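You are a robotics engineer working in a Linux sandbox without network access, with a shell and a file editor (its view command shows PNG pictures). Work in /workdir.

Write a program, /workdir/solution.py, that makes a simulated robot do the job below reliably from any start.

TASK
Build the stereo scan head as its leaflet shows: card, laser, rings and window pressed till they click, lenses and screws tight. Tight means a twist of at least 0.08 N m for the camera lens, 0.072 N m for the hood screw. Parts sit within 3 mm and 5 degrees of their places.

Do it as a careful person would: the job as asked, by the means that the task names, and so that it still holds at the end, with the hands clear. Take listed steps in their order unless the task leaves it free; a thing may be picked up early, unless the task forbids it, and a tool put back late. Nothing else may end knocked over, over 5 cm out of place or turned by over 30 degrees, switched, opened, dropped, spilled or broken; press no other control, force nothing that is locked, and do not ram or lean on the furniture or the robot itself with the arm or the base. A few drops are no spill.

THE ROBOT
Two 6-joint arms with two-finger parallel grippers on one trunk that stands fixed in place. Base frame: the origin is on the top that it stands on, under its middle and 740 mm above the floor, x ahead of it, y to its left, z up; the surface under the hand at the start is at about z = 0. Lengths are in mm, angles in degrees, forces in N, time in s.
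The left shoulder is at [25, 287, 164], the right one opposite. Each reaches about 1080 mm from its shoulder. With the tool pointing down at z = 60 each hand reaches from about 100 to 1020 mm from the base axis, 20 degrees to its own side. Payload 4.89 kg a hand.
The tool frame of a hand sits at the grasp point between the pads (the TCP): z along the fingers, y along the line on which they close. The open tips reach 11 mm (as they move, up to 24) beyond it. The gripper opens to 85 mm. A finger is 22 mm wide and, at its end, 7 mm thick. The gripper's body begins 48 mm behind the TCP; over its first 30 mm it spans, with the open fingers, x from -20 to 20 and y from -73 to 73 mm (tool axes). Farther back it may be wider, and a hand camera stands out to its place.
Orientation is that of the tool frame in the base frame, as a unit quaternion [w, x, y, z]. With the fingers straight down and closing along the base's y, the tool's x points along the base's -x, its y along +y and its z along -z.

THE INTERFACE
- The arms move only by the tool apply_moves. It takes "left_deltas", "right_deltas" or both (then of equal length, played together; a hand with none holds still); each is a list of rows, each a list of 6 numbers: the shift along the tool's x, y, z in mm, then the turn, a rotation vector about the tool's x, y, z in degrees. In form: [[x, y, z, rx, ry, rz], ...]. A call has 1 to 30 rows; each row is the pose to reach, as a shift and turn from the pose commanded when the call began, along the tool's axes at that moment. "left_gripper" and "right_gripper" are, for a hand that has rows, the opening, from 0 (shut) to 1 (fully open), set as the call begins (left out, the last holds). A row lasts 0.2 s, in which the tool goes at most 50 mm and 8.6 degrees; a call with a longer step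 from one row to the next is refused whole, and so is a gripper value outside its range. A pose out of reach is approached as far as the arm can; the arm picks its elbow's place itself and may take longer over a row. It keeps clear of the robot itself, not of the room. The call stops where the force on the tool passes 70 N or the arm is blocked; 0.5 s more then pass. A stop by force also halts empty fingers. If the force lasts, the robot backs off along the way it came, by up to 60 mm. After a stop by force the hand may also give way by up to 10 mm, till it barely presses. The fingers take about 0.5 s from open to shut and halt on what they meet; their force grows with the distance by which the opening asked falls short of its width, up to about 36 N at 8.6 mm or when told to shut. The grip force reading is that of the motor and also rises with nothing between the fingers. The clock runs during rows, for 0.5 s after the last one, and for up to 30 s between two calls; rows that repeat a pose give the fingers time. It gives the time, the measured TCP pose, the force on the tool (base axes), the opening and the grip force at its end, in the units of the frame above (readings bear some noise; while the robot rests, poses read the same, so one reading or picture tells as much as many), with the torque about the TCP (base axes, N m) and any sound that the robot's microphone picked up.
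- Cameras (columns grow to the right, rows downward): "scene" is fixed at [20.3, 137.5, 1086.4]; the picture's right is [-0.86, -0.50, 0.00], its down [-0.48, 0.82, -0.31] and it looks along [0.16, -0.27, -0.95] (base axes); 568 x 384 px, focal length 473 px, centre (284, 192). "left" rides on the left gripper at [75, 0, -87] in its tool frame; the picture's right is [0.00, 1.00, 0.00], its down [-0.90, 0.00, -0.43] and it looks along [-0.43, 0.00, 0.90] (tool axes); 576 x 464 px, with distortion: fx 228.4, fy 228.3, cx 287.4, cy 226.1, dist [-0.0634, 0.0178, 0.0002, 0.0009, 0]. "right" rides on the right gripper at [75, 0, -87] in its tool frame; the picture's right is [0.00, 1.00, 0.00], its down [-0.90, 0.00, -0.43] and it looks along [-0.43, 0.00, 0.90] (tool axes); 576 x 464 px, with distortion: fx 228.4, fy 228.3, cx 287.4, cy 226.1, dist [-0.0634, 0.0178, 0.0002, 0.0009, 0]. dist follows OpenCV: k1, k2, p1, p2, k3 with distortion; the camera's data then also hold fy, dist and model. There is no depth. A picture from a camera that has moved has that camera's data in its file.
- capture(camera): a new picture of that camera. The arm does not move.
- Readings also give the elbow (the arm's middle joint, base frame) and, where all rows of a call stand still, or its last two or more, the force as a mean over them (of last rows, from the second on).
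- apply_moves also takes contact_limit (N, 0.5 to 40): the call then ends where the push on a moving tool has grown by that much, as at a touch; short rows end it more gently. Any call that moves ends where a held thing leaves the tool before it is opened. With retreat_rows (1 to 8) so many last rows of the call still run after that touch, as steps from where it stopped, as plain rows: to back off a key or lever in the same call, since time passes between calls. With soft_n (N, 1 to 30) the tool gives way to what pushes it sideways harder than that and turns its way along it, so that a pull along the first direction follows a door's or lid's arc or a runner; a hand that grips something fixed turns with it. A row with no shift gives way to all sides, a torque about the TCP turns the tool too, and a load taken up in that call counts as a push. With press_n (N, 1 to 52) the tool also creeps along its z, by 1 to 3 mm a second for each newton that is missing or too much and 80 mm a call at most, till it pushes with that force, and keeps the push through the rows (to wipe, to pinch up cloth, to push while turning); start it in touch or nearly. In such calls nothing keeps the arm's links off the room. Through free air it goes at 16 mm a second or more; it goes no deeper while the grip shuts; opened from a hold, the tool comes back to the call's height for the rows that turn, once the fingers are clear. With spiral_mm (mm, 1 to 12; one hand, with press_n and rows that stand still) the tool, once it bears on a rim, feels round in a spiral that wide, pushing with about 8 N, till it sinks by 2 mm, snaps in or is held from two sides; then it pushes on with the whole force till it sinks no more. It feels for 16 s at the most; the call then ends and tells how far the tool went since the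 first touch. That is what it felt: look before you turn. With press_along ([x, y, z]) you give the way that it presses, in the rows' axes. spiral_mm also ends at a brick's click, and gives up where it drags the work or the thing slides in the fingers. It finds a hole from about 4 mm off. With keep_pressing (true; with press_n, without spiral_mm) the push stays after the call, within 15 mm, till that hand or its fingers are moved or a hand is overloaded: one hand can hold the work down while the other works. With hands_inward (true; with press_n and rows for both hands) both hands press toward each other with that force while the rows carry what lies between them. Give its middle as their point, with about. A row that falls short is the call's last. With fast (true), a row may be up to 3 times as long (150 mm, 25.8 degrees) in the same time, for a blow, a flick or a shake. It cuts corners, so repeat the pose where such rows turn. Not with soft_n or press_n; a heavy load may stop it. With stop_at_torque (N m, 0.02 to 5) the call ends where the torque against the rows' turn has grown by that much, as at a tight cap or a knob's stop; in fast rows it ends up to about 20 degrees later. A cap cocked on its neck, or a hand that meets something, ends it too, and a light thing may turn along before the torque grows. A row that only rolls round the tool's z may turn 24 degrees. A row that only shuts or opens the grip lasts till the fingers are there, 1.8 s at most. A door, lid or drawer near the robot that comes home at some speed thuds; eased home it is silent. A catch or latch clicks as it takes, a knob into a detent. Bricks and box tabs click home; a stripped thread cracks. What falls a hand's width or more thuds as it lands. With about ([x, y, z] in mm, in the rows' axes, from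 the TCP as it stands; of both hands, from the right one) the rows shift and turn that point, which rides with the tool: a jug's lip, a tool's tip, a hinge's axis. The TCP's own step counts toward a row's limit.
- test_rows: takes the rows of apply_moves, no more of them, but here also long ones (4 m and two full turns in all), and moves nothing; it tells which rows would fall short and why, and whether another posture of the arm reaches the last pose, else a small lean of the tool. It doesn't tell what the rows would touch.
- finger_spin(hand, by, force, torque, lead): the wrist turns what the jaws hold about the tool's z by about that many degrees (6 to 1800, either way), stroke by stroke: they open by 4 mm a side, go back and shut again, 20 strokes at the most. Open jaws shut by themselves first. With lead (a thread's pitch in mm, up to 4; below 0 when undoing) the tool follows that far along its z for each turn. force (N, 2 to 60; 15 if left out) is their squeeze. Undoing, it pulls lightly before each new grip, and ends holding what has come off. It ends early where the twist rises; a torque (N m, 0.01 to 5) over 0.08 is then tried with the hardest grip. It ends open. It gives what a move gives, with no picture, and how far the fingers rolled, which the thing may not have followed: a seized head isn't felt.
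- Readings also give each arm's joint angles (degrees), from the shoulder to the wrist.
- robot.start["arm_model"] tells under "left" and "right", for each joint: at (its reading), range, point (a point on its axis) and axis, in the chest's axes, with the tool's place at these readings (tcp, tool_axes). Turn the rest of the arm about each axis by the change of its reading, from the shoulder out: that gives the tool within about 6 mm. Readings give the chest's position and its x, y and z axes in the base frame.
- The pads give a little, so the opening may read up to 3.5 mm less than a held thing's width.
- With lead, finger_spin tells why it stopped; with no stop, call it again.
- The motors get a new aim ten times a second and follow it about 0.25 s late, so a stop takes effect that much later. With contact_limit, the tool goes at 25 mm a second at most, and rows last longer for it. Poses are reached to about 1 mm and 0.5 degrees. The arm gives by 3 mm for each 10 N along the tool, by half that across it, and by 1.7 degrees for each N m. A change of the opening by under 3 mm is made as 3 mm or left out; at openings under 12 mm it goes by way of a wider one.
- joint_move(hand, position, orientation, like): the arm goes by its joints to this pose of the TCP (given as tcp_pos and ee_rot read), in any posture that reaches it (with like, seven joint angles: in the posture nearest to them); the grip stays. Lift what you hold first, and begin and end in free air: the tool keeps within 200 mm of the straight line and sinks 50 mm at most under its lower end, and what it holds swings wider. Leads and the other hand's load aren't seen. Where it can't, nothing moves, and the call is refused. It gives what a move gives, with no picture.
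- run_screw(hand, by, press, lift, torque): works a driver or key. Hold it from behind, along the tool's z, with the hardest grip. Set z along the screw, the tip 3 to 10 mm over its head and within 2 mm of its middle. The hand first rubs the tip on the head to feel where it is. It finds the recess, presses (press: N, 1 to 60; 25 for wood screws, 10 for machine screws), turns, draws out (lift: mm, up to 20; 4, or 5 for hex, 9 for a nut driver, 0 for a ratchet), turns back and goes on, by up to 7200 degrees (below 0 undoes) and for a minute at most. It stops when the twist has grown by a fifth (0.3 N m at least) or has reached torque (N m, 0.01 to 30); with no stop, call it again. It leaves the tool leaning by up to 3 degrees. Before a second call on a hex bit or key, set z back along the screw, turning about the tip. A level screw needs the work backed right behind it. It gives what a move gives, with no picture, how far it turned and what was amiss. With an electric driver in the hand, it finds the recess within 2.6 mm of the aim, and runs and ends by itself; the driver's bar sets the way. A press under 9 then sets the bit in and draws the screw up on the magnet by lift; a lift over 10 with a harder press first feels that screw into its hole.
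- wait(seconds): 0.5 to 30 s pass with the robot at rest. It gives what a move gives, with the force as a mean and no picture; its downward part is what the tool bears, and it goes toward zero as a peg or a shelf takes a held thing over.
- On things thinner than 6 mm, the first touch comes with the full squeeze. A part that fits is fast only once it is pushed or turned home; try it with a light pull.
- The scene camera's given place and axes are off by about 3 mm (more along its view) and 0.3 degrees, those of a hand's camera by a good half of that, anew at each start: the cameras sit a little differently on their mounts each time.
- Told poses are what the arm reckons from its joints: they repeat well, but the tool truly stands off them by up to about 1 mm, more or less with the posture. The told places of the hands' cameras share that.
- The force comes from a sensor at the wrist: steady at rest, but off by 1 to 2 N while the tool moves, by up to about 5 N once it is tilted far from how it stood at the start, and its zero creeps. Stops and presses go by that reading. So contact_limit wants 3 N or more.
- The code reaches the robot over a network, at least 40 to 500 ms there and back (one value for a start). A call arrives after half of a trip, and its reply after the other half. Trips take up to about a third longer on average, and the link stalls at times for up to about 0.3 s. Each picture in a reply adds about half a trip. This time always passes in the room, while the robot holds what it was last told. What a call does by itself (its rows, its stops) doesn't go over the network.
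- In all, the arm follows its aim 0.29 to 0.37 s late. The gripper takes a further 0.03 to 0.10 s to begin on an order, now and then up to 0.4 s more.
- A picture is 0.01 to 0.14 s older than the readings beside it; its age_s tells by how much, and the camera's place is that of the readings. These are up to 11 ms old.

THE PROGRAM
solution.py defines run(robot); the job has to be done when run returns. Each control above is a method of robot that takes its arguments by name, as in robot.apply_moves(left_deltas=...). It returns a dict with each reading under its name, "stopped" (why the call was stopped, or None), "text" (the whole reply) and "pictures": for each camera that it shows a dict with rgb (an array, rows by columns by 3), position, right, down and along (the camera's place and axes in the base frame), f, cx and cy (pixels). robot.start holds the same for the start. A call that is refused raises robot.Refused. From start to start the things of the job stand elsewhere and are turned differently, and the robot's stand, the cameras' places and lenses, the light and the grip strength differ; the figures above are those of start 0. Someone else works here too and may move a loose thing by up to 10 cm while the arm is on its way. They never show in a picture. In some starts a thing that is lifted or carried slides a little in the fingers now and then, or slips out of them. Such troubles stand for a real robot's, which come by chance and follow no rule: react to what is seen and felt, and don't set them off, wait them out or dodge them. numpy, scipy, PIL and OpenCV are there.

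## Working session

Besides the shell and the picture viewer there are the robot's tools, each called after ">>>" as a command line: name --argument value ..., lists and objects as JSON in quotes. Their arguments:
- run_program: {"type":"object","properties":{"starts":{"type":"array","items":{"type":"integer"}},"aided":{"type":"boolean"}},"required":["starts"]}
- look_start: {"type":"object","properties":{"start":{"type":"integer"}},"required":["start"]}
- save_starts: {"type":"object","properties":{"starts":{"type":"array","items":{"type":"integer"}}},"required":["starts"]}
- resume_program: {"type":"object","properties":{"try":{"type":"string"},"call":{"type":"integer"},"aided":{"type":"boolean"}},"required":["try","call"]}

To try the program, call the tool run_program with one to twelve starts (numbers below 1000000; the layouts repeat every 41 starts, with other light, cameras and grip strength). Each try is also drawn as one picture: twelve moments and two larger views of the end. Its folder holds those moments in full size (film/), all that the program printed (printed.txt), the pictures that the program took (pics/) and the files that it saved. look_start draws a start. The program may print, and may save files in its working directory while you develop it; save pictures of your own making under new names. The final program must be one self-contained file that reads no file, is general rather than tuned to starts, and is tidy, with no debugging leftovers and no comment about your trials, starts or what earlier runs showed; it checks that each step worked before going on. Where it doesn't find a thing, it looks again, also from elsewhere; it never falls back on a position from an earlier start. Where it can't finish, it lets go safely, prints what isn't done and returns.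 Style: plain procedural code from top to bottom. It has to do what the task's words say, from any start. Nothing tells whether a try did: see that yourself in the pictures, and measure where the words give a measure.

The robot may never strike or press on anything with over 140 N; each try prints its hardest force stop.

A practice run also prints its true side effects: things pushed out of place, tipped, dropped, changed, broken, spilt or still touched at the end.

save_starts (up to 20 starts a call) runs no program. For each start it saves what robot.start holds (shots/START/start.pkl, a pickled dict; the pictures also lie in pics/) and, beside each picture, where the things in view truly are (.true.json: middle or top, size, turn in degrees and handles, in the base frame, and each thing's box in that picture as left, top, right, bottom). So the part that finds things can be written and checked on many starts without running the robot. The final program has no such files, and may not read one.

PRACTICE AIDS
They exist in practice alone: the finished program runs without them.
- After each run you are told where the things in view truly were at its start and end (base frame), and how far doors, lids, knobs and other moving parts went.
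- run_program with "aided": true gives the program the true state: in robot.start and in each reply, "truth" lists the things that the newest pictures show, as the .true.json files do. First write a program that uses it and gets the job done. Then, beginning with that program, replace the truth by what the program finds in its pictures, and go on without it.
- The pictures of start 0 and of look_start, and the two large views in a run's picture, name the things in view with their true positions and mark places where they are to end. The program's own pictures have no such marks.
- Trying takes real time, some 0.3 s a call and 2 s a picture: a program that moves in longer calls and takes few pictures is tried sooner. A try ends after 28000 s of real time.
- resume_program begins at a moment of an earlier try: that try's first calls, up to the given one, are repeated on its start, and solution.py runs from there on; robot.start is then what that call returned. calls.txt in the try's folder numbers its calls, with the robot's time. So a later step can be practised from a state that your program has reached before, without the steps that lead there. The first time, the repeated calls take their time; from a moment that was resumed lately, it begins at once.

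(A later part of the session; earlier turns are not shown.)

```bash
cd /workdir; cat src/h_grips.py src/i_handling.py
```

```text
# ---------------------------------------------------------------- choosing grips

# How a part is held for fitting: the height of the finger tips on it, its width between them, how far that
# lies off its middle, and the step between the headings of the hand that suit it.
GRIPS = {"chassis": (7, 50, 0, 180), "card": (17, 5.6, -2, 180), "sink": (16, 25, 0, 90), "laser": (20, 20, 0, 15),
         "module": (14, 28.6, 0, 90), "hood": (18, 58, 0, 180), "screw": (21, 9, 0, 15), "lens": (27, 27, 0, 15),
         "ring": (1.5, 52, 0, 15), "window": (3, 26, 0, 15)}
# How a lying part is held across its axis: where along it, its width there, and the tips' height over the bench.
SIDE_GRIPS = {"laser": (4, 20, 4), "lens": (10, 24.8, 5), "screw": (5, 4, 0), "sink": (8, 25, 4),
              "module": (8, 28.6, 4), "window": (3, 26, 4)}
STAND_OFF = 50.0


def height_of(kind):
    return max(solid["middle"][2] + solid["half"][2] for solid in MODELS[kind]["solids"])


def top_grip(kind, yaw, along=0.0):
    """The tool's pose, in the part's frame, that holds it for fitting."""
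    tip, width, offset, _ = GRIPS[kind]
    return shift(along, offset, tip + tip_reach(width)) @ turn(z=yaw) @ turn(y=180)


def pinch(point, yaw, width, lean, bite):
    """A leaning tool pose whose lowest finger corners are bite below the point that they pinch."""
    slope, side = np.tan(np.radians(abs(lean))) + 1e-6, np.sign(lean)
    offset = (min(bite / slope, 22 * np.hypot(1, slope) - bite * slope) - bite * slope) / 2
    corner = fingers_down(point - bite * UP, yaw) @ shift(x=-side * offset) @ turn(y=lean)
    return corner @ shift(side * 11, 0, -tip_reach(width))


def holds_on(thing):
    """Where the fingers can pinch a thing as it lies: point, heading, width, bite, and how awkward that is."""
    kind, pose = thing["kind"], thing["pose"]
    tip, width, offset, step = GRIPS[kind]
    length = height_of(kind)
    turns = [heading(pose[:3, 0]) + yaw for yaw in range(0, 360, step)]
    if pose[2, 2] > 0.9:
        bite = min(8.0, (length - tip) / 2)
        return [(carry(pose, (along, offset, tip + bite)), yaw, width, bite, abs(along) / 10)
                for along in ((0, -35, 35) if kind in ("hood", "chassis") else (0,)) for yaw in turns]
    along, width, tip = SIDE_GRIPS.get(kind, (0, width, 0))
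    if pose[2, 2] < -0.9:
        return [(carry(pose, (0, 0, min(length / 2, 10))), yaw, width, 4.0, 0) for yaw in turns]
    point, middle, yaw = carry(pose, (0, 0, along)), carry(pose, (0, 0, length / 2)), heading(pose[:3, 2])
    return [hold for flip in (0, 180) for hold in ((point, yaw + flip, width, point[2] - tip, flip / 60),
                                                   (middle, yaw + flip + 90, length, middle[2] - min(tip, 2), 16))]


def bench_grips(thing):
    """The ways to take hold of a thing as it lies: the tool's pose, the width, and how awkward that is."""
    holds = holds_on(thing)
    slanting = itertools.product((-20, 20, -40, 40), holds[::3 if len(holds) > 12 else 1])
    grips = [(pinch(point, yaw, width, lean, bite), width, awkward + (lean != 0) * 3 + abs(lean) / 6)
             for lean, (point, yaw, width, bite, awkward) in [*[(0, hold) for hold in holds], *slanting]]
    if thing["kind"] == "screw" and abs(thing["pose"][2, 2]) < 0.9:
        head, yaw = carry(thing["pose"], (0, 0, 24)), heading(thing["pose"][:3, 2])
        grips[:0] = [(pinch(head, yaw + flip, 9, lean, head[2]), 9, 0) for flip, lean in ((0, 45), (180, -45))]
    return grips


def comfort(hand, pose):
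    """From 0 at a joint's limit to 1 where all joints are well inside their ranges."""
    posture = solve_arm(hand, pose)
    return ramp(np.minimum(posture - JOINT_LOW, JOINT_HIGH - posture).min(), 0, 20)


def overview(pose):
    """From -1 to 1: how much of the head the camera of a tool in this pose has before it."""
    return np.clip((head_pose()[:2, 3] - pose[:2, 3]) @ pose[:2, 0] / 60, -1, 1)


def fitting_poses(hand, kind, seat, grasp):
    """Merits and tool poses, the best first, in which the hand can set a part, held like this, into its seat."""
    options = []
    if grasp[2, 2] > (-0.7 if kind == "screw" else -0.9):
        return options
    lowest = 14 if kind == "screw" else 1.5     # a screw drops the rest of the way
    for yaw in range(0, 360, MODELS[kind].get("period", 360) or 15):
        pose = head_pose() @ seat @ turn(z=yaw) @ inverse(grasp)
        free = room(hand, [shift(z=rise) @ pose for rise in (lowest, 25, STAND_OFF + 30)], GRIPS[kind][1] + 6)
        if free > 0.3:
            options.append((min(free, 8) + 3 * comfort(hand, shift(z=lowest) @ pose) + 2 * overview(pose), pose))
    return sorted(options, key=lambda option: -option[0])


def turning_room(hand, kind, seat):
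    """How far the hand can roll either way round a threaded part in its seat, and its pose midway."""
    rolls, free = np.arange(-160, 161, 5), True
    started = [thing for thing in things if thing["state"] == "started"]
    for rise in (STAND_OFF + 30, 25, 1.5):
        postures = [solve_arm(hand, shift(z=rise) @ head_pose() @ seat @ top_grip(kind, yaw)) for yaw in (0, 180)]
        postures = np.array([np.r_[posture[:5], roll] for posture in postures if posture is not None for roll in rolls])
        if not len(postures):
            return 0, None
        free &= clearance(hand, postures[:len(rolls)], GRIPS[kind][1] + 11, None, started, None) > 0.3
    halves = np.minimum(5 * ndimage.distance_transform_edt(np.r_[0, free, 0])[1:-1] - 5, 35 if kind == "screw" else 90)
    poses = shift(z=-rise) @ place_arm(hand, postures[:len(rolls)])[0]
    return max(zip(halves, poses), key=lambda option: option[0] + 3 * overview(option[1]))


def can_fit(hand, kind, seat):
    return any(fitting_poses(hand, kind, seat, inverse(top_grip(kind, yaw))) for yaw in (0, 90, 180, 270)
               if yaw % GRIPS[kind][3] == 0 and yaw < max(MODELS[kind].get("period", 360), 1))


def grasp_of(thing, pose):
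    """The thing's pose in the frame of a tool that takes it at pose; a round thing counts as squarely held."""
    grasp = inverse(pose) @ thing["pose"]
    if MODELS[thing["kind"]].get("period") == 0 and grasp[2, 2] < -0.9:
        grasp = grasp @ turn(z=heading(grasp[1, :3]) - 90)
    return grasp


def misses_with(hand, grasp):
    """How often this hand has failed with about this grasp, either way round."""
    changes = [tried @ inverse(grasp) for side, tried in bench["misses"] if side == hand]
    return sum(np.abs(np.diag(change)).min() > 0.98 and np.linalg.norm(change[:3, 3]) < 10 for change in changes)


def ways_to_take(thing, seat=None):
    """The free grips on a thing, the best first. Those that lead to its seat sooner count for more."""
    kind, ways, fits = thing["kind"], [], {}
    able = {hand: seat is not None and can_fit(hand, kind, seat) for hand in HANDS}
    for hand, (pose, width, awkward) in itertools.product(HANDS, bench_grips(thing)):
        if solve_arm(hand, pose) is None or awkward > 5 and any(way["direct"] for way in ways):
            continue
        grasp = grasp_of(thing, pose)
        path = [pose @ shift(z=-back) for back in (0, 12, 25, STAND_OFF)]
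        for margin in (16, 8):
            free = room(hand, path, width + margin, skip=[thing])
            if free > 1.5:
                break
        if free <= 1.5:
            continue
        merit = min(free, 8) + margin / 2 - awkward + 3 * comfort(hand, pose) - 14 * misses_with(hand, grasp)
        merit -= np.abs(solve_arm(hand, pose) - joints(hand)).max() / 90
        key = (hand, *np.round(grasp[:3].ravel(), 1) + 0.0)
        if able[hand] and (grasp[2, 2] < -0.99 or awkward == 0) and key not in fits:
            fits[key] = fitting_poses(hand, kind, seat, grasp)
        passable = able[OTHER[hand]] and thing["pose"][2, 2] < 0.9 and awkward < 4
        merit += 30 + fits[key][0][0] if fits.get(key) else 15 * passable
        ways.append({"merit": merit, "hand": hand, "pose": pose, "width": width, "opening": width + margin,
                     "direct": bool(fits.get(key)), "ready": bool(fits.get(key)) or passable})
    return sorted(ways, key=lambda way: -way["merit"])


def rough_ways(thing):
    """Slanting, off-centre grips that get a thing out of a tight spot, the best first."""
    dice, holds, ways = np.random.default_rng(0), holds_on(thing), []
    swivel = 0 if thing["kind"] in ("chassis", "hood", "card") else 35
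    for hand in HANDS * 400:
        point, yaw, width, bite, _ = holds[dice.integers(len(holds))]
        skew, lean, aside = dice.uniform(-1, 1, 3) * (swivel, 45, 8)
        pose = pinch(carry(shift(*point) @ turn(z=yaw + skew), (aside, 0, 0)), yaw + skew, width, lean, bite)
        wide = min(width / np.cos(np.radians(skew)) + 22 * np.tan(np.radians(abs(skew))) + 8, 85)
        if room(hand, [pose @ shift(z=-STAND_OFF)], wide) > 3:
            free = room(hand, [pose @ shift(z=-back) for back in (0, 12, 25)], wide, skip=[thing])
            settled = shift(*point) @ turn(z=skew) @ shift(*-point) @ thing["pose"]
            merit = 2 * min(free, 5) - abs(skew) / 12 - abs(lean) / 15 - abs(aside) / 3
            merit -= 14 * misses_with(hand, grasp_of(thing, pose))
            if free > -4:
                ways.append({"merit": merit, "hand": hand, "pose": pose, "width": width, "opening": wide, "settled": settled})
    return sorted(ways, key=lambda way: -way["merit"])


def free_spots(near):
    """Points on the middle of the bench, those with most room round them and nearest to a point first."""
    spots = np.mgrid[160:501:20, -400:141:20, 0:1].reshape(3, -1).T.astype(float)
    free = clutter_distance(spots + 8 * UP)
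    for pose, solids in screens_of(standing()):
        for solid in solids:
            free = np.minimum(free, distance_to(solid, carry(inverse(pose), spots + 8 * UP)))
    merit = np.minimum(free, 60) - np.linalg.norm(spots[:, :2] - near[:2], axis=1) / 12
    return spots[np.argsort(-merit)]


def meeting(giver, seat):
    """Poses in which the giver shows its load and the other hand takes it for fitting, or None."""
    thing, taker = held[giver], OTHER[giver]
    kind, side, best = thing["kind"], 1 if taker == "left" else -1, (-np.inf, None)
    width, mine = GRIPS[kind][1] + 14, gripper_balls(thing["width"] + 12)
    grips = []
    for yaw in range(0, 360, 90):
        grip = top_grip(kind, yaw + heading(thing["grasp"][1, :3]) * (GRIPS[kind][3] < 90))
        theirs = gripper_balls(width)
        apart = gaps(carry(thing["grasp"] @ grip, theirs[:, :3]), theirs[:, 3], mine[:, :3], mine[:, 3])
        crossed = abs((thing["grasp"] @ grip)[1, 1]) < 0.5      # crossed fingers would skew a screw
        if apart > 1.5 and crossed != (kind == "screw") and fitting_poses(taker, kind, seat, inverse(grip)):
            grips.append(grip)
    for spot, height in itertools.product(free_spots(MIDDLE + (0, 80, 0))[:40:8], (100, 140, 190)):
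        for swing, rise, spin, grip in itertools.product((0, -30, 30, -60, 60), (45, 20, 0), range(0, 360, 45), grips):
            part = shift(*spot + height * UP) @ turn(z=side * 90 + swing) @ turn(y=90 - rise) @ turn(z=spin)
            shown, taking = part @ inverse(thing["grasp"]), part @ grip
            shown_back, taking_back = shown @ shift(z=-STAND_OFF), taking @ shift(z=-STAND_OFF)
            postures = [*map(solve_arm, (giver, taker) * 2, (shown, taking, shown_back, taking_back))]
            if any(posture is None for posture in postures):
                continue
            merit = 10 * min(comfort(giver, shown), comfort(taker, taking)) - 6 * max(shown[2, 2], taking[2, 2])
            merit -= (np.abs(postures[0] - joints(giver)).max() + abs(postures[1][5])) / 90
            merit += 4 * side * (shown[1, 2] - taking[1, 2])        # each wrist stays on its own side
            if merit > best[0] and room(giver, [shown, shown_back], thing["width"] + 12, thing) > 18:
                arms = [arm_balls(hand, posture, 40) for hand, posture in zip((giver, taker), postures)]
                apart = min(gaps(one[0][:, :one[2]], one[1][:one[2]], two[0][0], two[1])[0] for one, two in (arms, arms[::-1]))
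                if apart > 30 and room(taker, [taking, taking_back], width) > 18:
                    best = (merit, (shown, grip))
        if best[1]:
            break
    return best[1]


# ---------------------------------------------------------------- taking things and putting them down

def look_closely(thing, shot):
    """Correct a loose thing's pose from a close picture. Tells whether it is there."""
    kind, pose = thing["kind"], thing["pose"]
    model, others = MODELS[kind], standing(thing)
    middle, guesses = carry(pose, middle_of(model)), [pose]
    if "holder" in thing:
        there = look_closely(thing["holder"], shot)
        found = cards_in_holder([shot]) if there else [{"score": 0}]
    else:
        if kind in ("chassis", "hood", "holder"):
            guesses = [pose @ shift(x=along) @ turn(z=flip) for along in (0, -5, 5) for flip in (0, 180)]
        elif abs(pose[2, 2]) < 0.9:
            guesses.append(shift(*middle) @ turn(z=180) @ shift(*-middle) @ pose)
        found = [judge(model, guess, [shot], screens_of(others)) for guess in guesses]
        if kind not in ("chassis", "hood", "holder"):
            zone = (middle[0] - 45, middle[0] + 45, middle[1] - 45, middle[1] + 45)
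            rest = min(model["rests"], key=lambda rest: np.linalg.norm(rest[2, :3] - pose[2, :3]))
            found += sightings(kind, [shot], zone, [rest], others)
    trust = 0.12 if kind in ("chassis", "hood") else 0.02
    best = max(found, key=lambda sighting: sighting["score"] + trust * (sighting is found[0]))
    note("close", kind, np.array([sighting["score"] for sighting in found]), best.get("alike"), untwist(inverse(pose) @ best.get("pose", pose)))
    if best["score"] < model.get("sure", 0.6) - 0.1:
        return False
    thing["pose"] = best["pose"]
    if kind == "sink" and pose[2, 2] > 0.9:
        along_x, along_y = ribbing(thing["pose"], shot)
        note("ribs", along_x, along_y)
        thing["pose"] = thing["pose"] @ turn(z=90 * (along_x > along_y))
    return True


def shut_on(robot, hand, width, leeway=2.0):
    """Close the fingers. Tells whether they met something of that width."""
    set_grip(robot, hand, 0)
    if opening(hand) > width + 2:
        play(robot, hand, [aim[hand]] * 2)
    return max(width - 1.5 - leeway, 2) < opening(hand) < width + leeway


def release(robot, hand, margin):
    """Open the fingers by a margin. Returns the thing they held, with its last pose."""
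    thing = held[hand]
    thing.update(pose=pose_of(thing), state="loose")
    held[hand] = None
    set_grip(robot, hand, opening(hand) + margin)
    return thing


def approach(robot, thing, seat):
    """Bring a hand over a thing and look at it. Returns the way to take it, or None if it isn't there."""
    for attempt in range(4):
        ways = ways_to_take(thing, seat) or rough_ways(thing)
        if not ways:
            raise Trouble(f"there is no room to take the {thing['kind']}")
        way = ways[0]
        if attempt:
            near = [other for other in ways if other["hand"] == hand and other["merit"] > way["merit"] - 6 * attempt ** 3
                    and np.abs(untwist(inverse(hover) @ other["pose"]) - (0, 0, STAND_OFF, 0, 0, 0)).max() < 9]
            if near:
                return near[0]
        hand, hover = way["hand"], way["pose"] @ shift(z=-STAND_OFF)
        note("way", thing["kind"], hand, way["merit"], way.get("direct", "rough"), way["opening"], angle_between(hover[:3, 2], -UP))
        set_grip(robot, hand, way["opening"])
        try:
            travel(robot, hand, hover)
        except Trouble:
            bench["misses"].append((hand, grasp_of(thing, way["pose"])))
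            raise
        if not look_closely(thing, snap(robot, hand)):
            return None
    raise Trouble(f"the {thing['kind']} does not keep still")


def pinch_up(robot, hand, way):
    """Shut the fingers on a thing; where they ride up on a thin one, open and shut them again."""
    level = tool(hand)[2, 3]
    for _ in range(3):
        if not shut_on(robot, hand, way["width"], 6 if "settled" in way else 2):
            return False
        note("rose", tool(hand)[2, 3] - level)
        if way["width"] > 10 or tool(hand)[2, 3] < level + 0.55:
            return True
        set_grip(robot, hand, way["width"] + 7)
        glide(robot, hand, shift(z=level - aim[hand][2, 3]) @ aim[hand], 20)
    return False


def take(robot, thing, way):
    """Lower the hand over a thing, grip it and lift it. After a rough grip it has to be taken afresh."""
    hand, pose, rough = way["hand"], way["pose"], "settled" in way
    flat = (pose @ shift(z=tip_reach(way["width"])))[2, 3] < 10 and way["width"] < 10     # the tips feel for the bench
    if abs(opening(hand) - way["opening"]) > 3:
        set_grip(robot, hand, way["opening"])
    glide(robot, hand, pose @ shift(z=-STAND_OFF + 8))
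    glide(robot, hand, pose @ shift(z=-8), 40, contact_limit=5)
    if np.linalg.norm(tool(hand)[:3, 3] - pose[:3, 3]) < 10:
        over = shift(z=3) @ pose
        play(robot, hand, [*straight(aim[hand], over, 20), over,
                           *straight(over, shift(z=-4 if flat else -0.3) @ pose, 7)], contact_limit=3)
    short = tool(hand)[2, 3] - pose[2, 3]
    note("short", short, untwist(inverse(pose) @ tool(hand)))
    if short > 2.5 or not pinch_up(robot, hand, way):
        set_grip(robot, hand, way["opening"])
        glide(robot, hand, pose @ shift(z=-STAND_OFF), 60)
        bench["misses"].append((hand, grasp_of(thing, pose)))
        raise Trouble(f"the {hand} hand missed the {thing['kind']}")
    reached = shift(z=-short * flat) @ tool(hand)
    thing.update(pose=way.get("settled", thing["pose"]), misfit=rough or thing.get("misfit"))
    thing.update(grasp=grasp_of(thing, pose @ shift(*(inverse(pose) @ reached)[:3, 3] * (1, 0, 1))),
                 ground=pose @ grasp_of(thing, pose), state="held", width=opening(hand))
    thing.pop("holder", None)
    held[hand] = thing
    glide(robot, hand, shift(z=4) @ pose @ shift(z=-STAND_OFF), 60)


def fetch(robot, thing, seat=None):
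    """Pick a loose thing up, or else find out where it has gone."""
    if not thing.get("astray"):
        way = approach(robot, thing, seat)
        if way is not None:
            return take(robot, thing, way)
        bench["mirages"].append((thing["kind"], core_of(thing).mean(0)))
    seek(robot, thing)


def lay_down(robot, hand, pose):
    """Set the thing in this hand down on the bench, at pose."""
    thing = held[hand]
    goal = pose @ inverse(thing["grasp"])
    travel(robot, hand, shift(z=STAND_OFF + 5) @ goal)
    glide(robot, hand, shift(z=14) @ goal, 60, contact_limit=5)
    glide(robot, hand, shift(z=-2) @ goal, 12, contact_limit=3)
    release(robot, hand, 14)
    thing.update(pose=pose, misfit=False)
    bench["upset"].add(thing["kind"])
    glide(robot, hand, aim[hand] @ shift(z=-STAND_OFF), 60)


def places_for(hand, swings):
    """Free poses on the bench for the thing in this hand, lying as it last did; the nearest first."""
    thing = held[hand]
    middle = carry(thing["ground"], middle_of(MODELS[thing["kind"]])) * (1, 1, 0)
    for spot, swing in itertools.product(free_spots(middle)[:160], swings):
        pose = shift(*spot) @ turn(z=swing) @ shift(*-middle) @ thing["ground"]
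        goal = pose @ inverse(thing["grasp"])
        if room(hand, [goal, goal @ shift(z=-STAND_OFF), shift(z=STAND_OFF) @ goal], thing["width"] + 14) > 4:
            balls = balls_of(MODELS[thing["kind"]])
            points = carry(pose, balls[:, :3])
            free = [distance_to(solid, carry(inverse(place), points)) for place, solids in screens_of(standing()) for solid in solids]
            if (np.min([clutter_distance(points), *free], 0) - balls[:, 3]).min() > 10:
                yield pose


def put_aside(robot, hand, suits=lambda pose: True):
    """Put the thing in this hand down, if possible in a pose that suits."""
    places = places_for(hand, (0, -30, 30, -60, 60, -90, 90, 180))
    first = next(places, None)
    if first is None:
        raise Trouble(f"there is no free place for the {held[hand]['kind']}")
    lay_down(robot, hand, next(filter(suits, itertools.chain([first], itertools.islice(places, 120))), first))


def hand_over(robot, giver, shown, grip):
    """Pass the thing to the other hand, which takes it by its top."""
    thing, taker = held[giver], OTHER[giver]
    width = GRIPS[thing["kind"]][1]
    set_grip(robot, taker, width + 14)
    thing["misfit"] = True
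    waiting = {giver: shown, taker: shown @ thing["grasp"] @ grip @ shift(z=-STAND_OFF)}
    for first in (giver, taker):
        travel(robot, first, waiting[first])
        if go_to(robot, OTHER[first], solve_arm(OTHER[first], waiting[OTHER[first]])):
            break
    else:
        raise Trouble("the hands find no way to meet")
    pose = pose_of(thing) @ grip
    glide(robot, taker, pose @ shift(z=-22), 80)
    glide(robot, taker, pose, 25, contact_limit=5)
    note("handover", untwist(inverse(pose) @ tool(taker)))
    if np.linalg.norm(tool(taker)[:3, 3] - pose[:3, 3]) > 2.5 or not shut_on(robot, taker, width):
        set_grip(robot, taker, width + 14)
        glide(robot, taker, pose @ shift(z=-STAND_OFF), 80)
        raise Trouble(f"the {taker} hand missed the {thing['kind']}")
    lag = (inverse(tool(taker)) @ pose_of(thing) @ grip)[:3, 3] * (1, 0, 1)
    release(robot, giver, 12)
    held[taker] = thing
    thing.update(state="held", width=opening(taker), ground=shift(*pose[:2, 3]), misfit=thing["kind"] == "sink",
                 grasp=shift(*lag) @ grasp_of(dict(thing, pose=inverse(grip)), shift()))
    glide(robot, giver, aim[giver] @ shift(z=-STAND_OFF), 60)
```

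```bash
cd /workdir; cat src/j_fitting.py src/k_job.py; cat dev/drive.py dev/dbg.py dev/full.py dev/x5.py dev/dr.py
```

```text
# ---------------------------------------------------------------- fitting a part

# How far above its seat a part enters the head, and how far above it stops if it lands on the rim of its hole.
ENTRIES = {"card": (8, 8), "sink": (8, 8), "laser": (8, 8), "module": (8, 8), "hood": (42, 8), "screw": (22, 22),
           "lens": (18, 12), "ring": (30, 6), "window": (6, 6)}
CLICKING = ("card", "laser", "ring", "window")
TWIST = {"screw": {"torque": 0.08, "force": 60}, "lens": {"torque": 0.12}}     # with a reserve over what is asked
SCREW_PITCH = 0.7


def clicked(since):
    return any(word in line for line in heard[since:] for word in ("snap", "click"))


def press(robot, hand, force):
    """Push along the tool with this force, then ease off again. Returns how far down that took the tool."""
    before = tool(hand)[2, 3]
    play(robot, hand, [aim[hand]] * (10 if force > 12 else 5), press_n=force)
    aim[hand] = tool(hand)
    sunk = before - tool(hand)[2, 3]
    play(robot, hand, [aim[hand]] * (6 if force > 12 else 3), press_n=1.5)
    aim[hand] = tool(hand)
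    return sunk


def line_up(robot, hand, goals, rise, asides=(0,)):
    """Bring the hand over the first of the poses that goals() gives, and look at the head.

    Returns that pose as the picture has corrected it, or None if there is none.
    """
    goal = None
    for _ in range(4):
        poses = goals()
        near = [pose for pose in poses if goal is not None and np.abs(untwist(inverse(goal) @ pose)).max() < 6]
        if near or not poses:
            return near[0] if near else None
        goal = poses[0]
        hovers = [shift(z=rise) @ goal @ shift(y=aside) for aside in asides]
        travel(robot, hand, max(hovers, key=lambda hover: min(room(hand, [hover], opening(hand), held[hand]), 12)))
        see_head(robot, snap(robot, hand))
    raise Trouble("the head does not keep still")


def next_spot(tries, rim):
    """Where the hole most likely is (x, y in the tool's axes), after these tries: spot, landing, height."""
    spots = np.mgrid[-4:4.1:0.2, -3:3.1:0.2].reshape(2, -1).T
    odds = (1 + ((spots / (2.0, 1.5)) ** 2).sum(1)) ** -4.0
    for spot, landing, short in tries:
        aimed_at, hit = (np.exp(-(np.linalg.norm(spots - point, axis=1) / 0.6) ** 3) for point in (spot, landing))
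        odds *= (1 - 0.3 * aimed_at) * (1 + 9 * hit if short < rim - 2.5 else 1 - 0.9 * hit)
    return spots[odds.argmax()]


def feel_way_in(robot, hand, goal, kind):
    """Lower the part; where it lands on a rim, lift it and try beside that spot. Tells whether it went in."""
    rim, tries = ENTRIES[kind][1] - 0.5, []
    lag = (tool(hand)[:3, 3] - aim[hand][:3, 3]) * (1, 1, 0)
    for count in range(20):
        spot = next_spot(tries, rim)
        target = shift(*-lag) @ goal @ shift(*spot) @ turn(z=(0, 0.4, -0.4)[count % 3] * (count > 5))
        raised = shift(z=(ENTRIES[kind][1] + 2) * (count > 0)) @ aim[hand]
        beside = shift(z=raised[2, 3] - target[2, 3]) @ target
        play(robot, hand, [*straight(aim[hand], raised, 30), beside, beside,
                           *straight(beside, shift(z=-3) @ target, 11)], contact_limit=3.5)
        lag += 0.4 * (tool(hand)[:3, 3] - target[:3, 3] - lag) * (1, 1, 0)
        landing, short = (inverse(goal) @ tool(hand))[:2, 3], tool(hand)[2, 3] - goal[2, 3]
        note("touch", short)
        rim = max(rim, short)
        if short > 1.5 and kind not in TWIST:
            short -= press(robot, hand, 10)
        note("probe", spot, landing, short)
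        if short < {"screw": 16.5, "lens": 11}.get(kind, rim - 2):
            return True
        tries.append((spot, landing, short))
    return False


def insert(robot, hand, goal):
    """Take the part down into its seat, and press it home if it has to click."""
    thing, since = held[hand], len(heard)
    kind = thing["kind"]
    depth, rim = ENTRIES[kind]
    above = shift(z=depth + 16) @ goal
    if np.linalg.norm(tool(hand)[:3, 3] - above[:3, 3]) > 40:
        travel(robot, hand, shift(z=14) @ above)
    glide(robot, hand, above, 80, contact_limit=6)
    glide(robot, hand, shift(z=rim + 3) @ goal, 15, contact_limit=4)
    entered = feel_way_in(robot, hand, goal, kind)
    for force in (24, 32) if entered and kind in CLICKING else ():
        if not clicked(since):
            press(robot, hand, force)
            note("pressed", force, clicked(since), tool(hand)[2, 3] - goal[2, 3])
    if not clicked(since) and (kind in CLICKING or not entered):
        glide(robot, hand, shift(z=depth + 30) @ aim[hand], 30)
        thing["misfit"] = True
        raise Trouble(f"the {kind} does not go in")


def feel_top(robot, hand, pose, top, width=0.0):
    """Set the finger tips down under pose. Returns by how much what they touch is higher than top."""
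    level = frame((pose[0, 3], pose[1, 3], top + tip_reach(width)), pose[:3, :3])
    if aim[hand][2, 3] < level[2, 3] + 8:
        glide(robot, hand, shift(z=level[2, 3] + 12 - aim[hand][2, 3]) @ aim[hand], 40)
    glide(robot, hand, shift(z=16) @ level, 80)
    set_grip(robot, hand, width)
    glide(robot, hand, shift(z=-7) @ level, 9, contact_limit=3)
    note("top", tool(hand)[2, 3] - level[2, 3])
    return tool(hand)[2, 3] - level[2, 3]


def fit_part(robot, hand, seat):
    """Set the part in this hand into its seat and check that it sits there; a threaded one is only started."""
    thing = held[hand]
    kind = thing["kind"]
    goal = line_up(robot, hand, lambda: [pose for _, pose in fitting_poses(hand, kind, seat, thing["grasp"])],
                   ENTRIES[kind][0] + (38 if seat[2, 3] < DECK and kind != "hood" else 28),
                   (115, -115, 80, -80, 0) if kind == "hood" else (0,))
    if goal is None:
        return
    insert(robot, hand, goal)
    release(robot, hand, 7)
    glide(robot, hand, shift(z=8) @ aim[hand], 40)
    excess = 0.0
    if kind not in (*TWIST, "ring"):
        top = carry(head_pose() @ seat, (-8, 0, HOOD_TOP) if kind == "hood" else (0, 0, height_of(kind)))
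        excess = feel_top(robot, hand, frame(top, goal[:3, :3]), top[2])
    if excess > 1.5:
        excess -= press(robot, hand, 20)
    glide(robot, hand, shift(z=STAND_OFF) @ aim[hand])
    note("fitted", kind, excess)
    thing["pose"] = shift(z=max(excess, 0)) @ head_pose() @ seat
    if abs(excess) > 2.5:
        thing["misfit"] = True
        raise Trouble(f"the {kind} does not sit as it should")
    if kind in TWIST:
        thing.update(state="started", hand=hand, rounds=0)
    else:
        add_to_head(thing, seat)
        see_head(robot, snap(robot, hand))


# ---------------------------------------------------------------- screwing a part in with the fingers

def roll(robot, hand, pose, angle, pause=1, **options):
    """After a pause of so many rows, roll the tool about its z to this angle from pose."""
    start = untwist(inverse(pose) @ aim[hand])[5]
    angles = [start] * pause + list(np.linspace(start, angle, int(abs(angle - start) / 23.5) + 2)[1:])
    play(robot, hand, [pose @ turn(z=angle) for angle in angles], **options)


def stroke(robot, hand, pose, kind, start, by):
    """From this roll angle, turn the part on by so many degrees. Tells whether that met the twist asked."""
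    roll(robot, hand, pose, start)
    stop = take_in(robot.finger_spin(hand=hand, by=float(by), lead=0.01, **TWIST[kind]))["stopped"] or ""
    aim[hand] = pose @ turn(z=untwist(inverse(pose) @ tool(hand))[5])
    if np.linalg.norm(tool(hand)[:3, 3] - pose[:3, 3]) > 0.9:
        play(robot, hand, [aim[hand]])
    note("spin", stop, untwist(inverse(pose) @ tool(hand))) if stop else 0
    return "rose to the torque" in stop or any(float(twist) > 0.088 for twist in re.findall(r"([\d.]+) N m", stop))


def turn_screw(robot, hand, over, half, thing):
    """Spin a screw home with quick strokes, in which the pads slip at last, and try its twist.

    Returns whether it held the twist, and how far its head still stands off the hood.
    """
    top, roof = carry(thing["pose"], (0, 0, height_of("screw")))[2], head_pose()[2, 3] + ROOF
    excess, tight = feel_top(robot, hand, over, top), False
    if not -2.8 < excess < 7.5:
        return False, excess
    level = feel_top(robot, hand, over, roof, 16)
    pose = frame((*over[:2, 3], tool(hand)[2, 3] + 0.5), over[:3, :3])
    for _ in range(int((max(excess - level + 0.2, 0) / SCREW_PITCH * 360 + 480) / (2 * half))):
        roll(robot, hand, pose, -half, 2, **{hand + "_gripper": 0.2})
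        roll(robot, hand, pose, half, 2, **{hand + "_gripper": 0.0})
    set_grip(robot, hand, 16)
    for _ in range(5):
        tight = tight or stroke(robot, hand, pose, "screw", -half, 2 * half)
    return tight, feel_top(robot, hand, over, top) - level


def turn_lens(robot, hand, over, half, thing):
    """Turn a lens in till two strokes in a row meet the twist. Returns whether they did, and how high it stands."""
    glide(robot, hand, shift(z=22) @ over, 80)
    glide(robot, hand, over, 25, contact_limit=4)
    pose, firm = aim[hand] if tool(hand)[2, 3] > over[2, 3] + 3 else over, 0
    for _ in range(int(1500 / (2 * half)) + 3):
        firm = firm + 1 if stroke(robot, hand, pose, "lens", *((-20, 40) if firm else (-half, 2 * half))) else 0
        if firm == 2 or "hold nothing" in now["text"]:
            break
    return firm == 2, feel_top(robot, hand, over, carry(thing["pose"], (0, 0, height_of("lens")))[2])


def tighten(robot, thing, seat):
    """Screw a started part in, and check that it is tight and has gone right down."""
    kind = thing["kind"]
    hand = max(HANDS, key=lambda hand: min(turning_room(hand, kind, seat)[0], 30) + 8 * (hand == thing["hand"]))
    if turning_room(hand, kind, seat)[0] < 10:
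        raise Trouble(f"there is no room to turn the {kind}")
    set_grip(robot, hand, GRIPS[kind][1] + 9)
    over = line_up(robot, hand, lambda: [turning_room(hand, kind, seat)[1]], STAND_OFF)
    thing.update(pose=head_pose() @ seat, rounds=thing["rounds"] + 1)
    tight, excess = (turn_screw if kind == "screw" else turn_lens)(robot, hand, over, turning_room(hand, kind, seat)[0], thing)
    glide(robot, hand, shift(z=STAND_OFF) @ aim[hand])
    note("tightened", kind, tight, excess)
    if excess < -2.8:
        thing.update(state="loose", astray=True)
    elif excess > 2.2 and thing["rounds"] > 1:
        thing.update(state="loose", misfit=True, pose=shift(z=excess) @ thing["pose"])
    seated = -2.8 <= excess < (0.5 if kind == "screw" else 1.8)
    if not seated or not tight and thing["rounds"] < 3:
        raise Trouble(f"the {kind} is not tight")
    if not tight:
        print(f"the {kind} is turned as tight as the fingers can, but its twist could not be read")
    add_to_head(thing, seat)
    see_head(robot, snap(robot, hand))


# ---------------------------------------------------------------- the job

# The leaflet's steps after the chassis: each part and its seat, in the chassis's frame.
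STEPS = [("card", shift(0, SLOT_Y, LEDGE)), ("sink", shift(*SINK_AT, LEDGE)), ("laser", shift(*LASER_AT, LEDGE)),
         *[("module", shift(side * CAMERA_X, 0, LEDGE)) for side in (1, -1)], ("hood", shift(z=LEDGE)),
         *[("screw", shift(side * SCREW_X, 0, ROOF - 22)) for side in (1, -1)],
         *[("lens", shift(side * CAMERA_X, 0, 37.5)) for side in (1, -1)],
         *[("ring", shift(side * CAMERA_X, 0, ROOF)) for side in (1, -1)], ("window", shift(*LASER_AT, ROOF))]


def loose(kind):
    return [thing for thing in things if thing["kind"] == kind and thing["state"] == "loose"]


def within_reach(pose):
    """Whether each step could be done by some hand, were the chassis at this pose."""
    kept = things[:]
    things[:] = [thing for thing in standing() if thing["kind"] != "chassis"]
    things.append({"kind": "chassis", "state": "fitted", "rank": 0, "pose": pose})
    for rank, (kind, seat) in enumerate(STEPS, 1):
        things[:] = [thing for thing in things if thing["kind"] != kind or thing["state"] != "loose"]
        able = any(can_fit(hand, kind, seat) for hand in HANDS)
        able = able and (kind not in TWIST or max(turning_room(hand, kind, seat)[0] for hand in HANDS) >= 25)
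        things.append({"kind": kind, "state": "fitted", "rank": rank, "pose": pose @ seat})
        if not able:
            break
    things[:] = kept
    return able


def set_up_chassis(robot):
    """Do the next thing that leaves the chassis standing where the head can be built on it."""
    hand = next((hand for hand in HANDS if held[hand] is not None), None)
    if hand is not None:
        held[hand]["moved"] = True
        put_aside(robot, hand, within_reach)
    elif not loose("chassis"):
        take_stock(robot)
    else:
        chassis = loose("chassis")[0]
        if chassis.get("astray") or not look_closely(chassis, look_round(robot, chassis["pose"][:3, 3], 1)[0]):
            seek(robot, chassis)
        elif chassis.get("moved") or within_reach(chassis["pose"]) or not ways_to_take(chassis):
            add_to_head(chassis, shift())
        else:
            fetch(robot, chassis)


def advance(robot, kind, seat):
    """Do the next thing that brings a part of this kind into its seat."""
    hand = next((hand for hand in HANDS if held[hand] is not None), None)
    thing = held.get(hand) or next((thing for thing in things if thing["state"] == "started"), None)
    if thing is None and not loose(kind):
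        take_stock(robot)
    elif thing is None:
        merits = [max([way["merit"] for way in ways_to_take(thing, seat)], default=-99)
                  + 199 * bool(thing.get("misfit") or thing.get("astray")) for thing in loose(kind)]
        fetch(robot, loose(kind)[int(np.argmax(merits))], seat)
    elif hand is None:
        tighten(robot, thing, seat)
    elif not thing.get("misfit") and fitting_poses(hand, kind, seat, thing["grasp"]):
        fit_part(robot, hand, seat)
    elif not thing.get("misfit") and (poses := meeting(hand, seat)):
        hand_over(robot, hand, *poses)
    else:
        if not thing.get("misfit"):
            bench["misses"].append((hand, thing["grasp"]))
        put_aside(robot, hand, lambda pose: any(
            way["ready"] for way in ways_to_take(dict(thing, pose=pose, state="loose"), seat)))


def do_step(robot, kind, seat):
    """Work at one step till it is done, recovering from what goes wrong on the way. Tells whether it is."""
    done, troubles, bench["misses"] = len(fitted()), 0, []
    for _ in range(36):
        try:
            if troubles >= 3 and not any(held.values()):
                troubles = 0
                take_stock(robot)
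            elif kind == "chassis":
                set_up_chassis(robot)
            else:
                advance(robot, kind, seat)
        except (Trouble, robot.Refused) as trouble:
            troubles += 1
            print(f"{trouble}; trying again")
            note("TROUBLE", trouble)
        if len(fitted()) > done:
            return True
    return False


def start_up(robot):
    """Raise both hands, and count the far side of the bench as taken till it has been seen."""
    take_in(robot.start)
    bench["fixtures"] = [(np.eye(4), [block(400, 2000, 0, 265, x=720)])]
    for hand in HANDS:
        aim[hand] = tool(hand)
        glide(robot, hand, shift(z=max(345 - aim[hand][2, 3], 1)) @ aim[hand])


def clear_hands(robot):
    """Put down whatever is still held and take both hands out of the way."""
    for hand in HANDS:
        try:
            if held[hand] is not None:
                put_aside(robot, hand)
            park(robot, hand)
        except (Trouble, robot.Refused) as trouble:
            print(trouble)


def run(robot):
    start_up(robot)
    steps = [("chassis", shift()), *STEPS]
    while steps and do_step(robot, *steps[0]):
        print(f"{steps.pop(0)[0]}: done")
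    clear_hands(robot)
    print("not done: " + ", ".join(kind for kind, _ in steps) if steps else "The scan head is built.")
_ts=take_stock; CNT=[0]
def take_stock(robot):
    CNT[0]+=1
    if CNT[0]>4 or now['clock']>LIMIT[0]: raise SystemExit('too many surveys')
    _ts(robot)
_ds=do_step
def do_step(robot,kind,seat):
    i=len(fitted()); log('=====',i,kind,robot.n); ok=_ds(robot,kind,seat); save_state(robot,f'{i}'); return ok
_run=run
def run(robot):
    t=time.time(); _run(Spy(robot)); note('cpu',time.process_time(),'real',time.time()-t)
def resume(robot,path,last=99):
    robot=Spy(robot); take_in(robot.start); load_state(robot,path)
    steps=[("chassis", shift()), *STEPS][len(fitted()):last+1]
    while steps and do_step(robot,*steps[0]): steps.pop(0)
    clear_hands(robot); print('left',[k for k,_ in steps])
_adv=advance; LIMIT=[2700]
def advance(robot,kind,seat):
    if now['clock']>LIMIT[0]: raise SystemExit('clock limit')
    _adv(robot,kind,seat)
"""development wrapper: logging robot, truth helpers"""
exec(open('/workdir/dev/lib.py').read())
NAMES={'scan head chassis':'chassis','copper heat sink':'sink','camera module':'module','scan head hood':'hood','circuit card':'card','laser module':'laser','camera lens':'lens','lamp ring':'ring','laser window':'window','cross screwdriver':'driver','hood screw':'screw','card and screw holder':'holder'}
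STD=('clock','left_tcp','right_tcp','left_ee','right_ee','left_ft','right_ft','left_wrist','right_wrist','left_width','right_width','left_finger','right_finger','left_joint','right_joint','left_elbow','right_elbow','chest','left joints allow','right joints allow')
LOG=open('log.txt','a',buffering=1)
def log(*a): print(*a,file=LOG)
SHOTS=[]; TRUTH={}
class Spy:
    def __init__(s,r): s.r=r; s.start=r.start; s.Refused=r.Refused; s.n=0
    def __getattr__(s,name):
        f=getattr(s.r,name)
        def call(**k):
            s.n+=1; r=f(**k)
            if 'truth' in r: TRUTH['last']=r['truth']
            if name in('capture','test_rows'): return r
            hs=[h for h in HANDS if h+'_deltas' in k or k.get('hand')==h] or HANDS
            extra=' | '.join(l for l in r['text'].split('\n') if not l.startswith(STD) and not l.startswith('truth'))
            opts={a:(len(b) if a.endswith('deltas') else b) for a,b in k.items()}
            log(f"#{s.n} {r['clock']} {name} {opts}",*[f"{h[0]}:{r[h+'_tcp_pos']} F{r[h+'_ft_force']} w{r[h+'_width']}" for h in hs],extra,'STOP:'+str(r['stopped']) if r['stopped'] else '')
            return r
        return call
_snap=snap
def snap(robot,hand):
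    s=_snap(robot,hand); s['n']=robot.n; s['tools']={h:tool(h) for h in HANDS}; s['openings']={h:opening(h) for h in HANDS}
    s['by']=sys._getframe(1).f_code.co_name; s['truth']=TRUTH.get('last'); s['mount']={h:mount[h].copy() for h in HANDS}
    os.makedirs('sh',exist_ok=True); pickle.dump(s,open(f"sh/{robot.n:04d}.pkl",'wb'))
    log(f"#{robot.n} snap {hand} by {s['by']}")
    return s
def fmt(T): return f"{T[:3,3]} z{T[:3,2].round(3).tolist()} yaw {heading(T[:3,0]):.1f}"
def truth_of(start):
    seen={}
    for c in ['scene','left','right']:
        for t in json.load(open(f'/workdir/shots/{start}/pics/000_{c}.true.json'))['things']: seen[(t['name'],tuple(t['centre']))]=t
    return list(seen.values())
def wedge(x,y,yaw):
    T=shift(x,y,0)@turn(z=yaw+90)
    return (T@shift(-96.5,0,0)@turn(y=27),[block(20,420,0,297,x=10)])
def save_state(robot,tag):
    pickle.dump(dict(n=robot.n,things=things,held={h:next((i for i,t in enumerate(things) if t is held[h]),None) for h in HANDS},mount=mount,aim=aim,bench=bench),open(f'state_{tag}.pkl','wb')); log('STATE',tag,'call',robot.n)
def load_state(robot,path):
    d=pickle.load(open(path,'rb')); things[:]=d['things']; mount.update(d['mount']); aim.update(d['aim']); bench.update(d['bench']); robot.n=d['n']
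    for h in HANDS: held[h]=None if d['held'][h] is None else things[d['held'][h]]
    if fitted(): add_to_head(fitted()[-1],fitted()[-1]['seat'])
def note(*a): log('  >',*[np.round(x,2) if isinstance(x,(float,np.floating,np.ndarray)) else x for x in a])
def truth_list():
    t=TRUTH.get('last') or []
    return t['things'] if isinstance(t,dict) else t
def audit():
    """compare beliefs with the newest truth"""
    out=[]
    for t in things:
        c=carry(pose_of(t),(0,0,max(s['middle'][2]+s['half'][2] for s in MODELS[t['kind']]['solids'])/2))
        m=[u for u in truth_list() if NAMES.get(u['name'])==t['kind']]
        if m:
            u=min(m,key=lambda u:np.linalg.norm(c-u['centre'])); d=np.array(u['centre'])-c
            if t['state']=='held': log('  TRUE held',t['kind'],'off in tool axes',np.round(tool(next(h for h in HANDS if held[h] is t))[:3,:3].T@d,1),'tilt',u['tilt'],'believed',round(angle_between(pose_of(t)[:3,2],UP),1))
_snap2=snap
def snap(robot,hand):
    s=_snap(robot,hand); s['n']=robot.n; s['tools']={h:tool(h) for h in HANDS}; s['openings']={h:opening(h) for h in HANDS}
    s['by']=sys._getframe(1).f_code.co_name; s['truth']=TRUTH.get('last'); s['mount']={h:mount[h].copy() for h in HANDS}
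    s['things']=[dict(t,pose=pose_of(t)) for t in things]
    os.makedirs('sh',exist_ok=True); pickle.dump(s,open(f"sh/{robot.n:04d}.pkl",'wb'))
    log(f"#{robot.n} snap {hand} by {s['by']}")
    if held[hand] and 'last' in TRUTH: audit()
    return s
exec(open('/workdir/dev/dbg.py').read())
exec(open('/workdir/dev/drive.py').read())
exec(open('/workdir/dev/dbg.py').read())
exec(open('/workdir/dev/drive.py').read())
def drop(robot,kind,seat,rng,over):
    L=loose(kind)
    if not L: return
    thing=L[0]; log('=====',0,kind,robot.n)
    try:
        way=approach(robot,thing,None)
        if way is None: forget(thing); return
        take(robot,thing,way); hand=way['hand']
        a=tool(hand)[:3,3]; b=(head_pose()@seat)[:3,3]
        share=rng.uniform(0.75,1.05) if over else rng.uniform(0.1,0.5)
        for k in range(40):
            p=a+share*(b-a); p[2]=rng.uniform(105,150)+k
            ang=rng.uniform(0,2*np.pi); tilt=rng.choice([0,rng.uniform(20,60)]) if k<20 else 0
            if kind in('ring','window') and k<25: tilt=rng.uniform(50,100)
            G=frame(p,(turn(tilt*np.cos(ang),tilt*np.sin(ang),0)@tool(hand))[:3,:3]); d=unit((b-a)*(1,1,0))
            if room(hand,[G,shift(*-30*d)@G,shift(*30*d)@G],40,thing)>15: break
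        else: put_aside(robot,hand); return
        travel(robot,hand,shift(*-30*d)@G)
        point=carry(pose_of(thing),middle_of(MODELS[kind]))+30*d; w=opening(hand); held[hand]=None; forget(thing)
        play(robot,hand,[shift(*(s*d))@G for s in(-15,0,15,30)],**{hand+'_gripper':min((w+16)/85,1)})
        take_in(robot.wait(seconds=2)); glide(robot,hand,shift(z=40)@aim[hand])
        n0=robot.n; shots=look_round(robot,point*(1,1,0)); track_head(shots)
        tr=[u for u in truth_list() if NAMES.get(u['name'])==kind]
        u=min(tr,key=lambda u:np.linalg.norm(np.array(u['centre'])[:2]-point[:2])) if tr else None
        DROPS.append(dict(kind=kind,point=point,ns=[s['n'] for s in shots],truth=u,tilt=tilt)); pickle.dump(DROPS,open('drops.pkl','wb'))
        note('DROP',kind,point,round(tilt),u and (u['centre'],u['tilt'],u['foot_top_z']))
    except (Trouble,robot.Refused) as e:
        note('TROUBLE',e)
        if any(held.values()): clear_hands(robot)
DROPS=[]
def run(robot):
    robot=Spy(robot); start_up(robot); seed=int(os.getcwd().split('start')[-1]); rng=np.random.default_rng(seed)
    do_step(robot,'chassis',shift()); seats=dict(STEPS)
    if seed%2:
        do_step(robot,*STEPS[5])
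        for kind,over in (('card',0),('sink',0),('module',0),('screw',1),('ring',0),('window',0),('lens',1),('ring',1),('screw',1)): 
            if now['clock']<640: drop(robot,kind,seats[kind],rng,over)
    else:
        for kind,over in (('card',seed%4==0),('sink',1),('window',0),('ring',0),('laser',1),('module',1),('module',1),('ring',0),('hood',0)):
            if now['clock']<640: drop(robot,kind,seats[kind],rng,over)
exec(open('/workdir/dev/hv.py').read().split("if __name__")[0])
def drops(kind=None,pat='037'):
    for run in sorted(glob.glob(f'/workdir/runs/{pat}*')):
        if not os.path.exists(run+'/drops.pkl'): continue
        for d in pickle.load(open(run+'/drops.pkl','rb')):
            if d['truth'] and kind in (None,d['kind']):
                d['run']=os.path.basename(run); d['shots']=lsh(d['run'],d['ns']); yield d
def crop(s,c,r=45,size=260):
    dist=np.linalg.norm(camera(s)[:3,3]-c); h=int(228*r/dist*1.15); p=project(s,np.array([c]))[0].astype(int)
    im=cv2.copyMakeBorder(u8(s),300,300,300,300,cv2.BORDER_CONSTANT); p=np.clip(p,-100,680)+300
    return cv2.resize(im[p[1]-h:p[1]+h,p[0]-h:p[0]+h],(size,size),interpolation=cv2.INTER_CUBIC)
if sys.argv[0].endswith('dr.py'):
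    ims=[]
    for kind in sys.argv[1].split(','):
      for d in drops(kind):
        restore(d['shots'][0]); c=np.array(d['truth']['centre'])
        for s in best_shots(d['shots'],c,3)[:int(sys.argv[3])] or d['shots'][:1]:
            im=crop(s,c,float(sys.argv[2]),200); cv2.putText(im,f"{d['run'][9:]} t{d['truth']['tilt']} z{c[2]:.0f}",(3,14),0,0.5,(255,0,255),1); ims.append(im)
    grid(ims,7)
```

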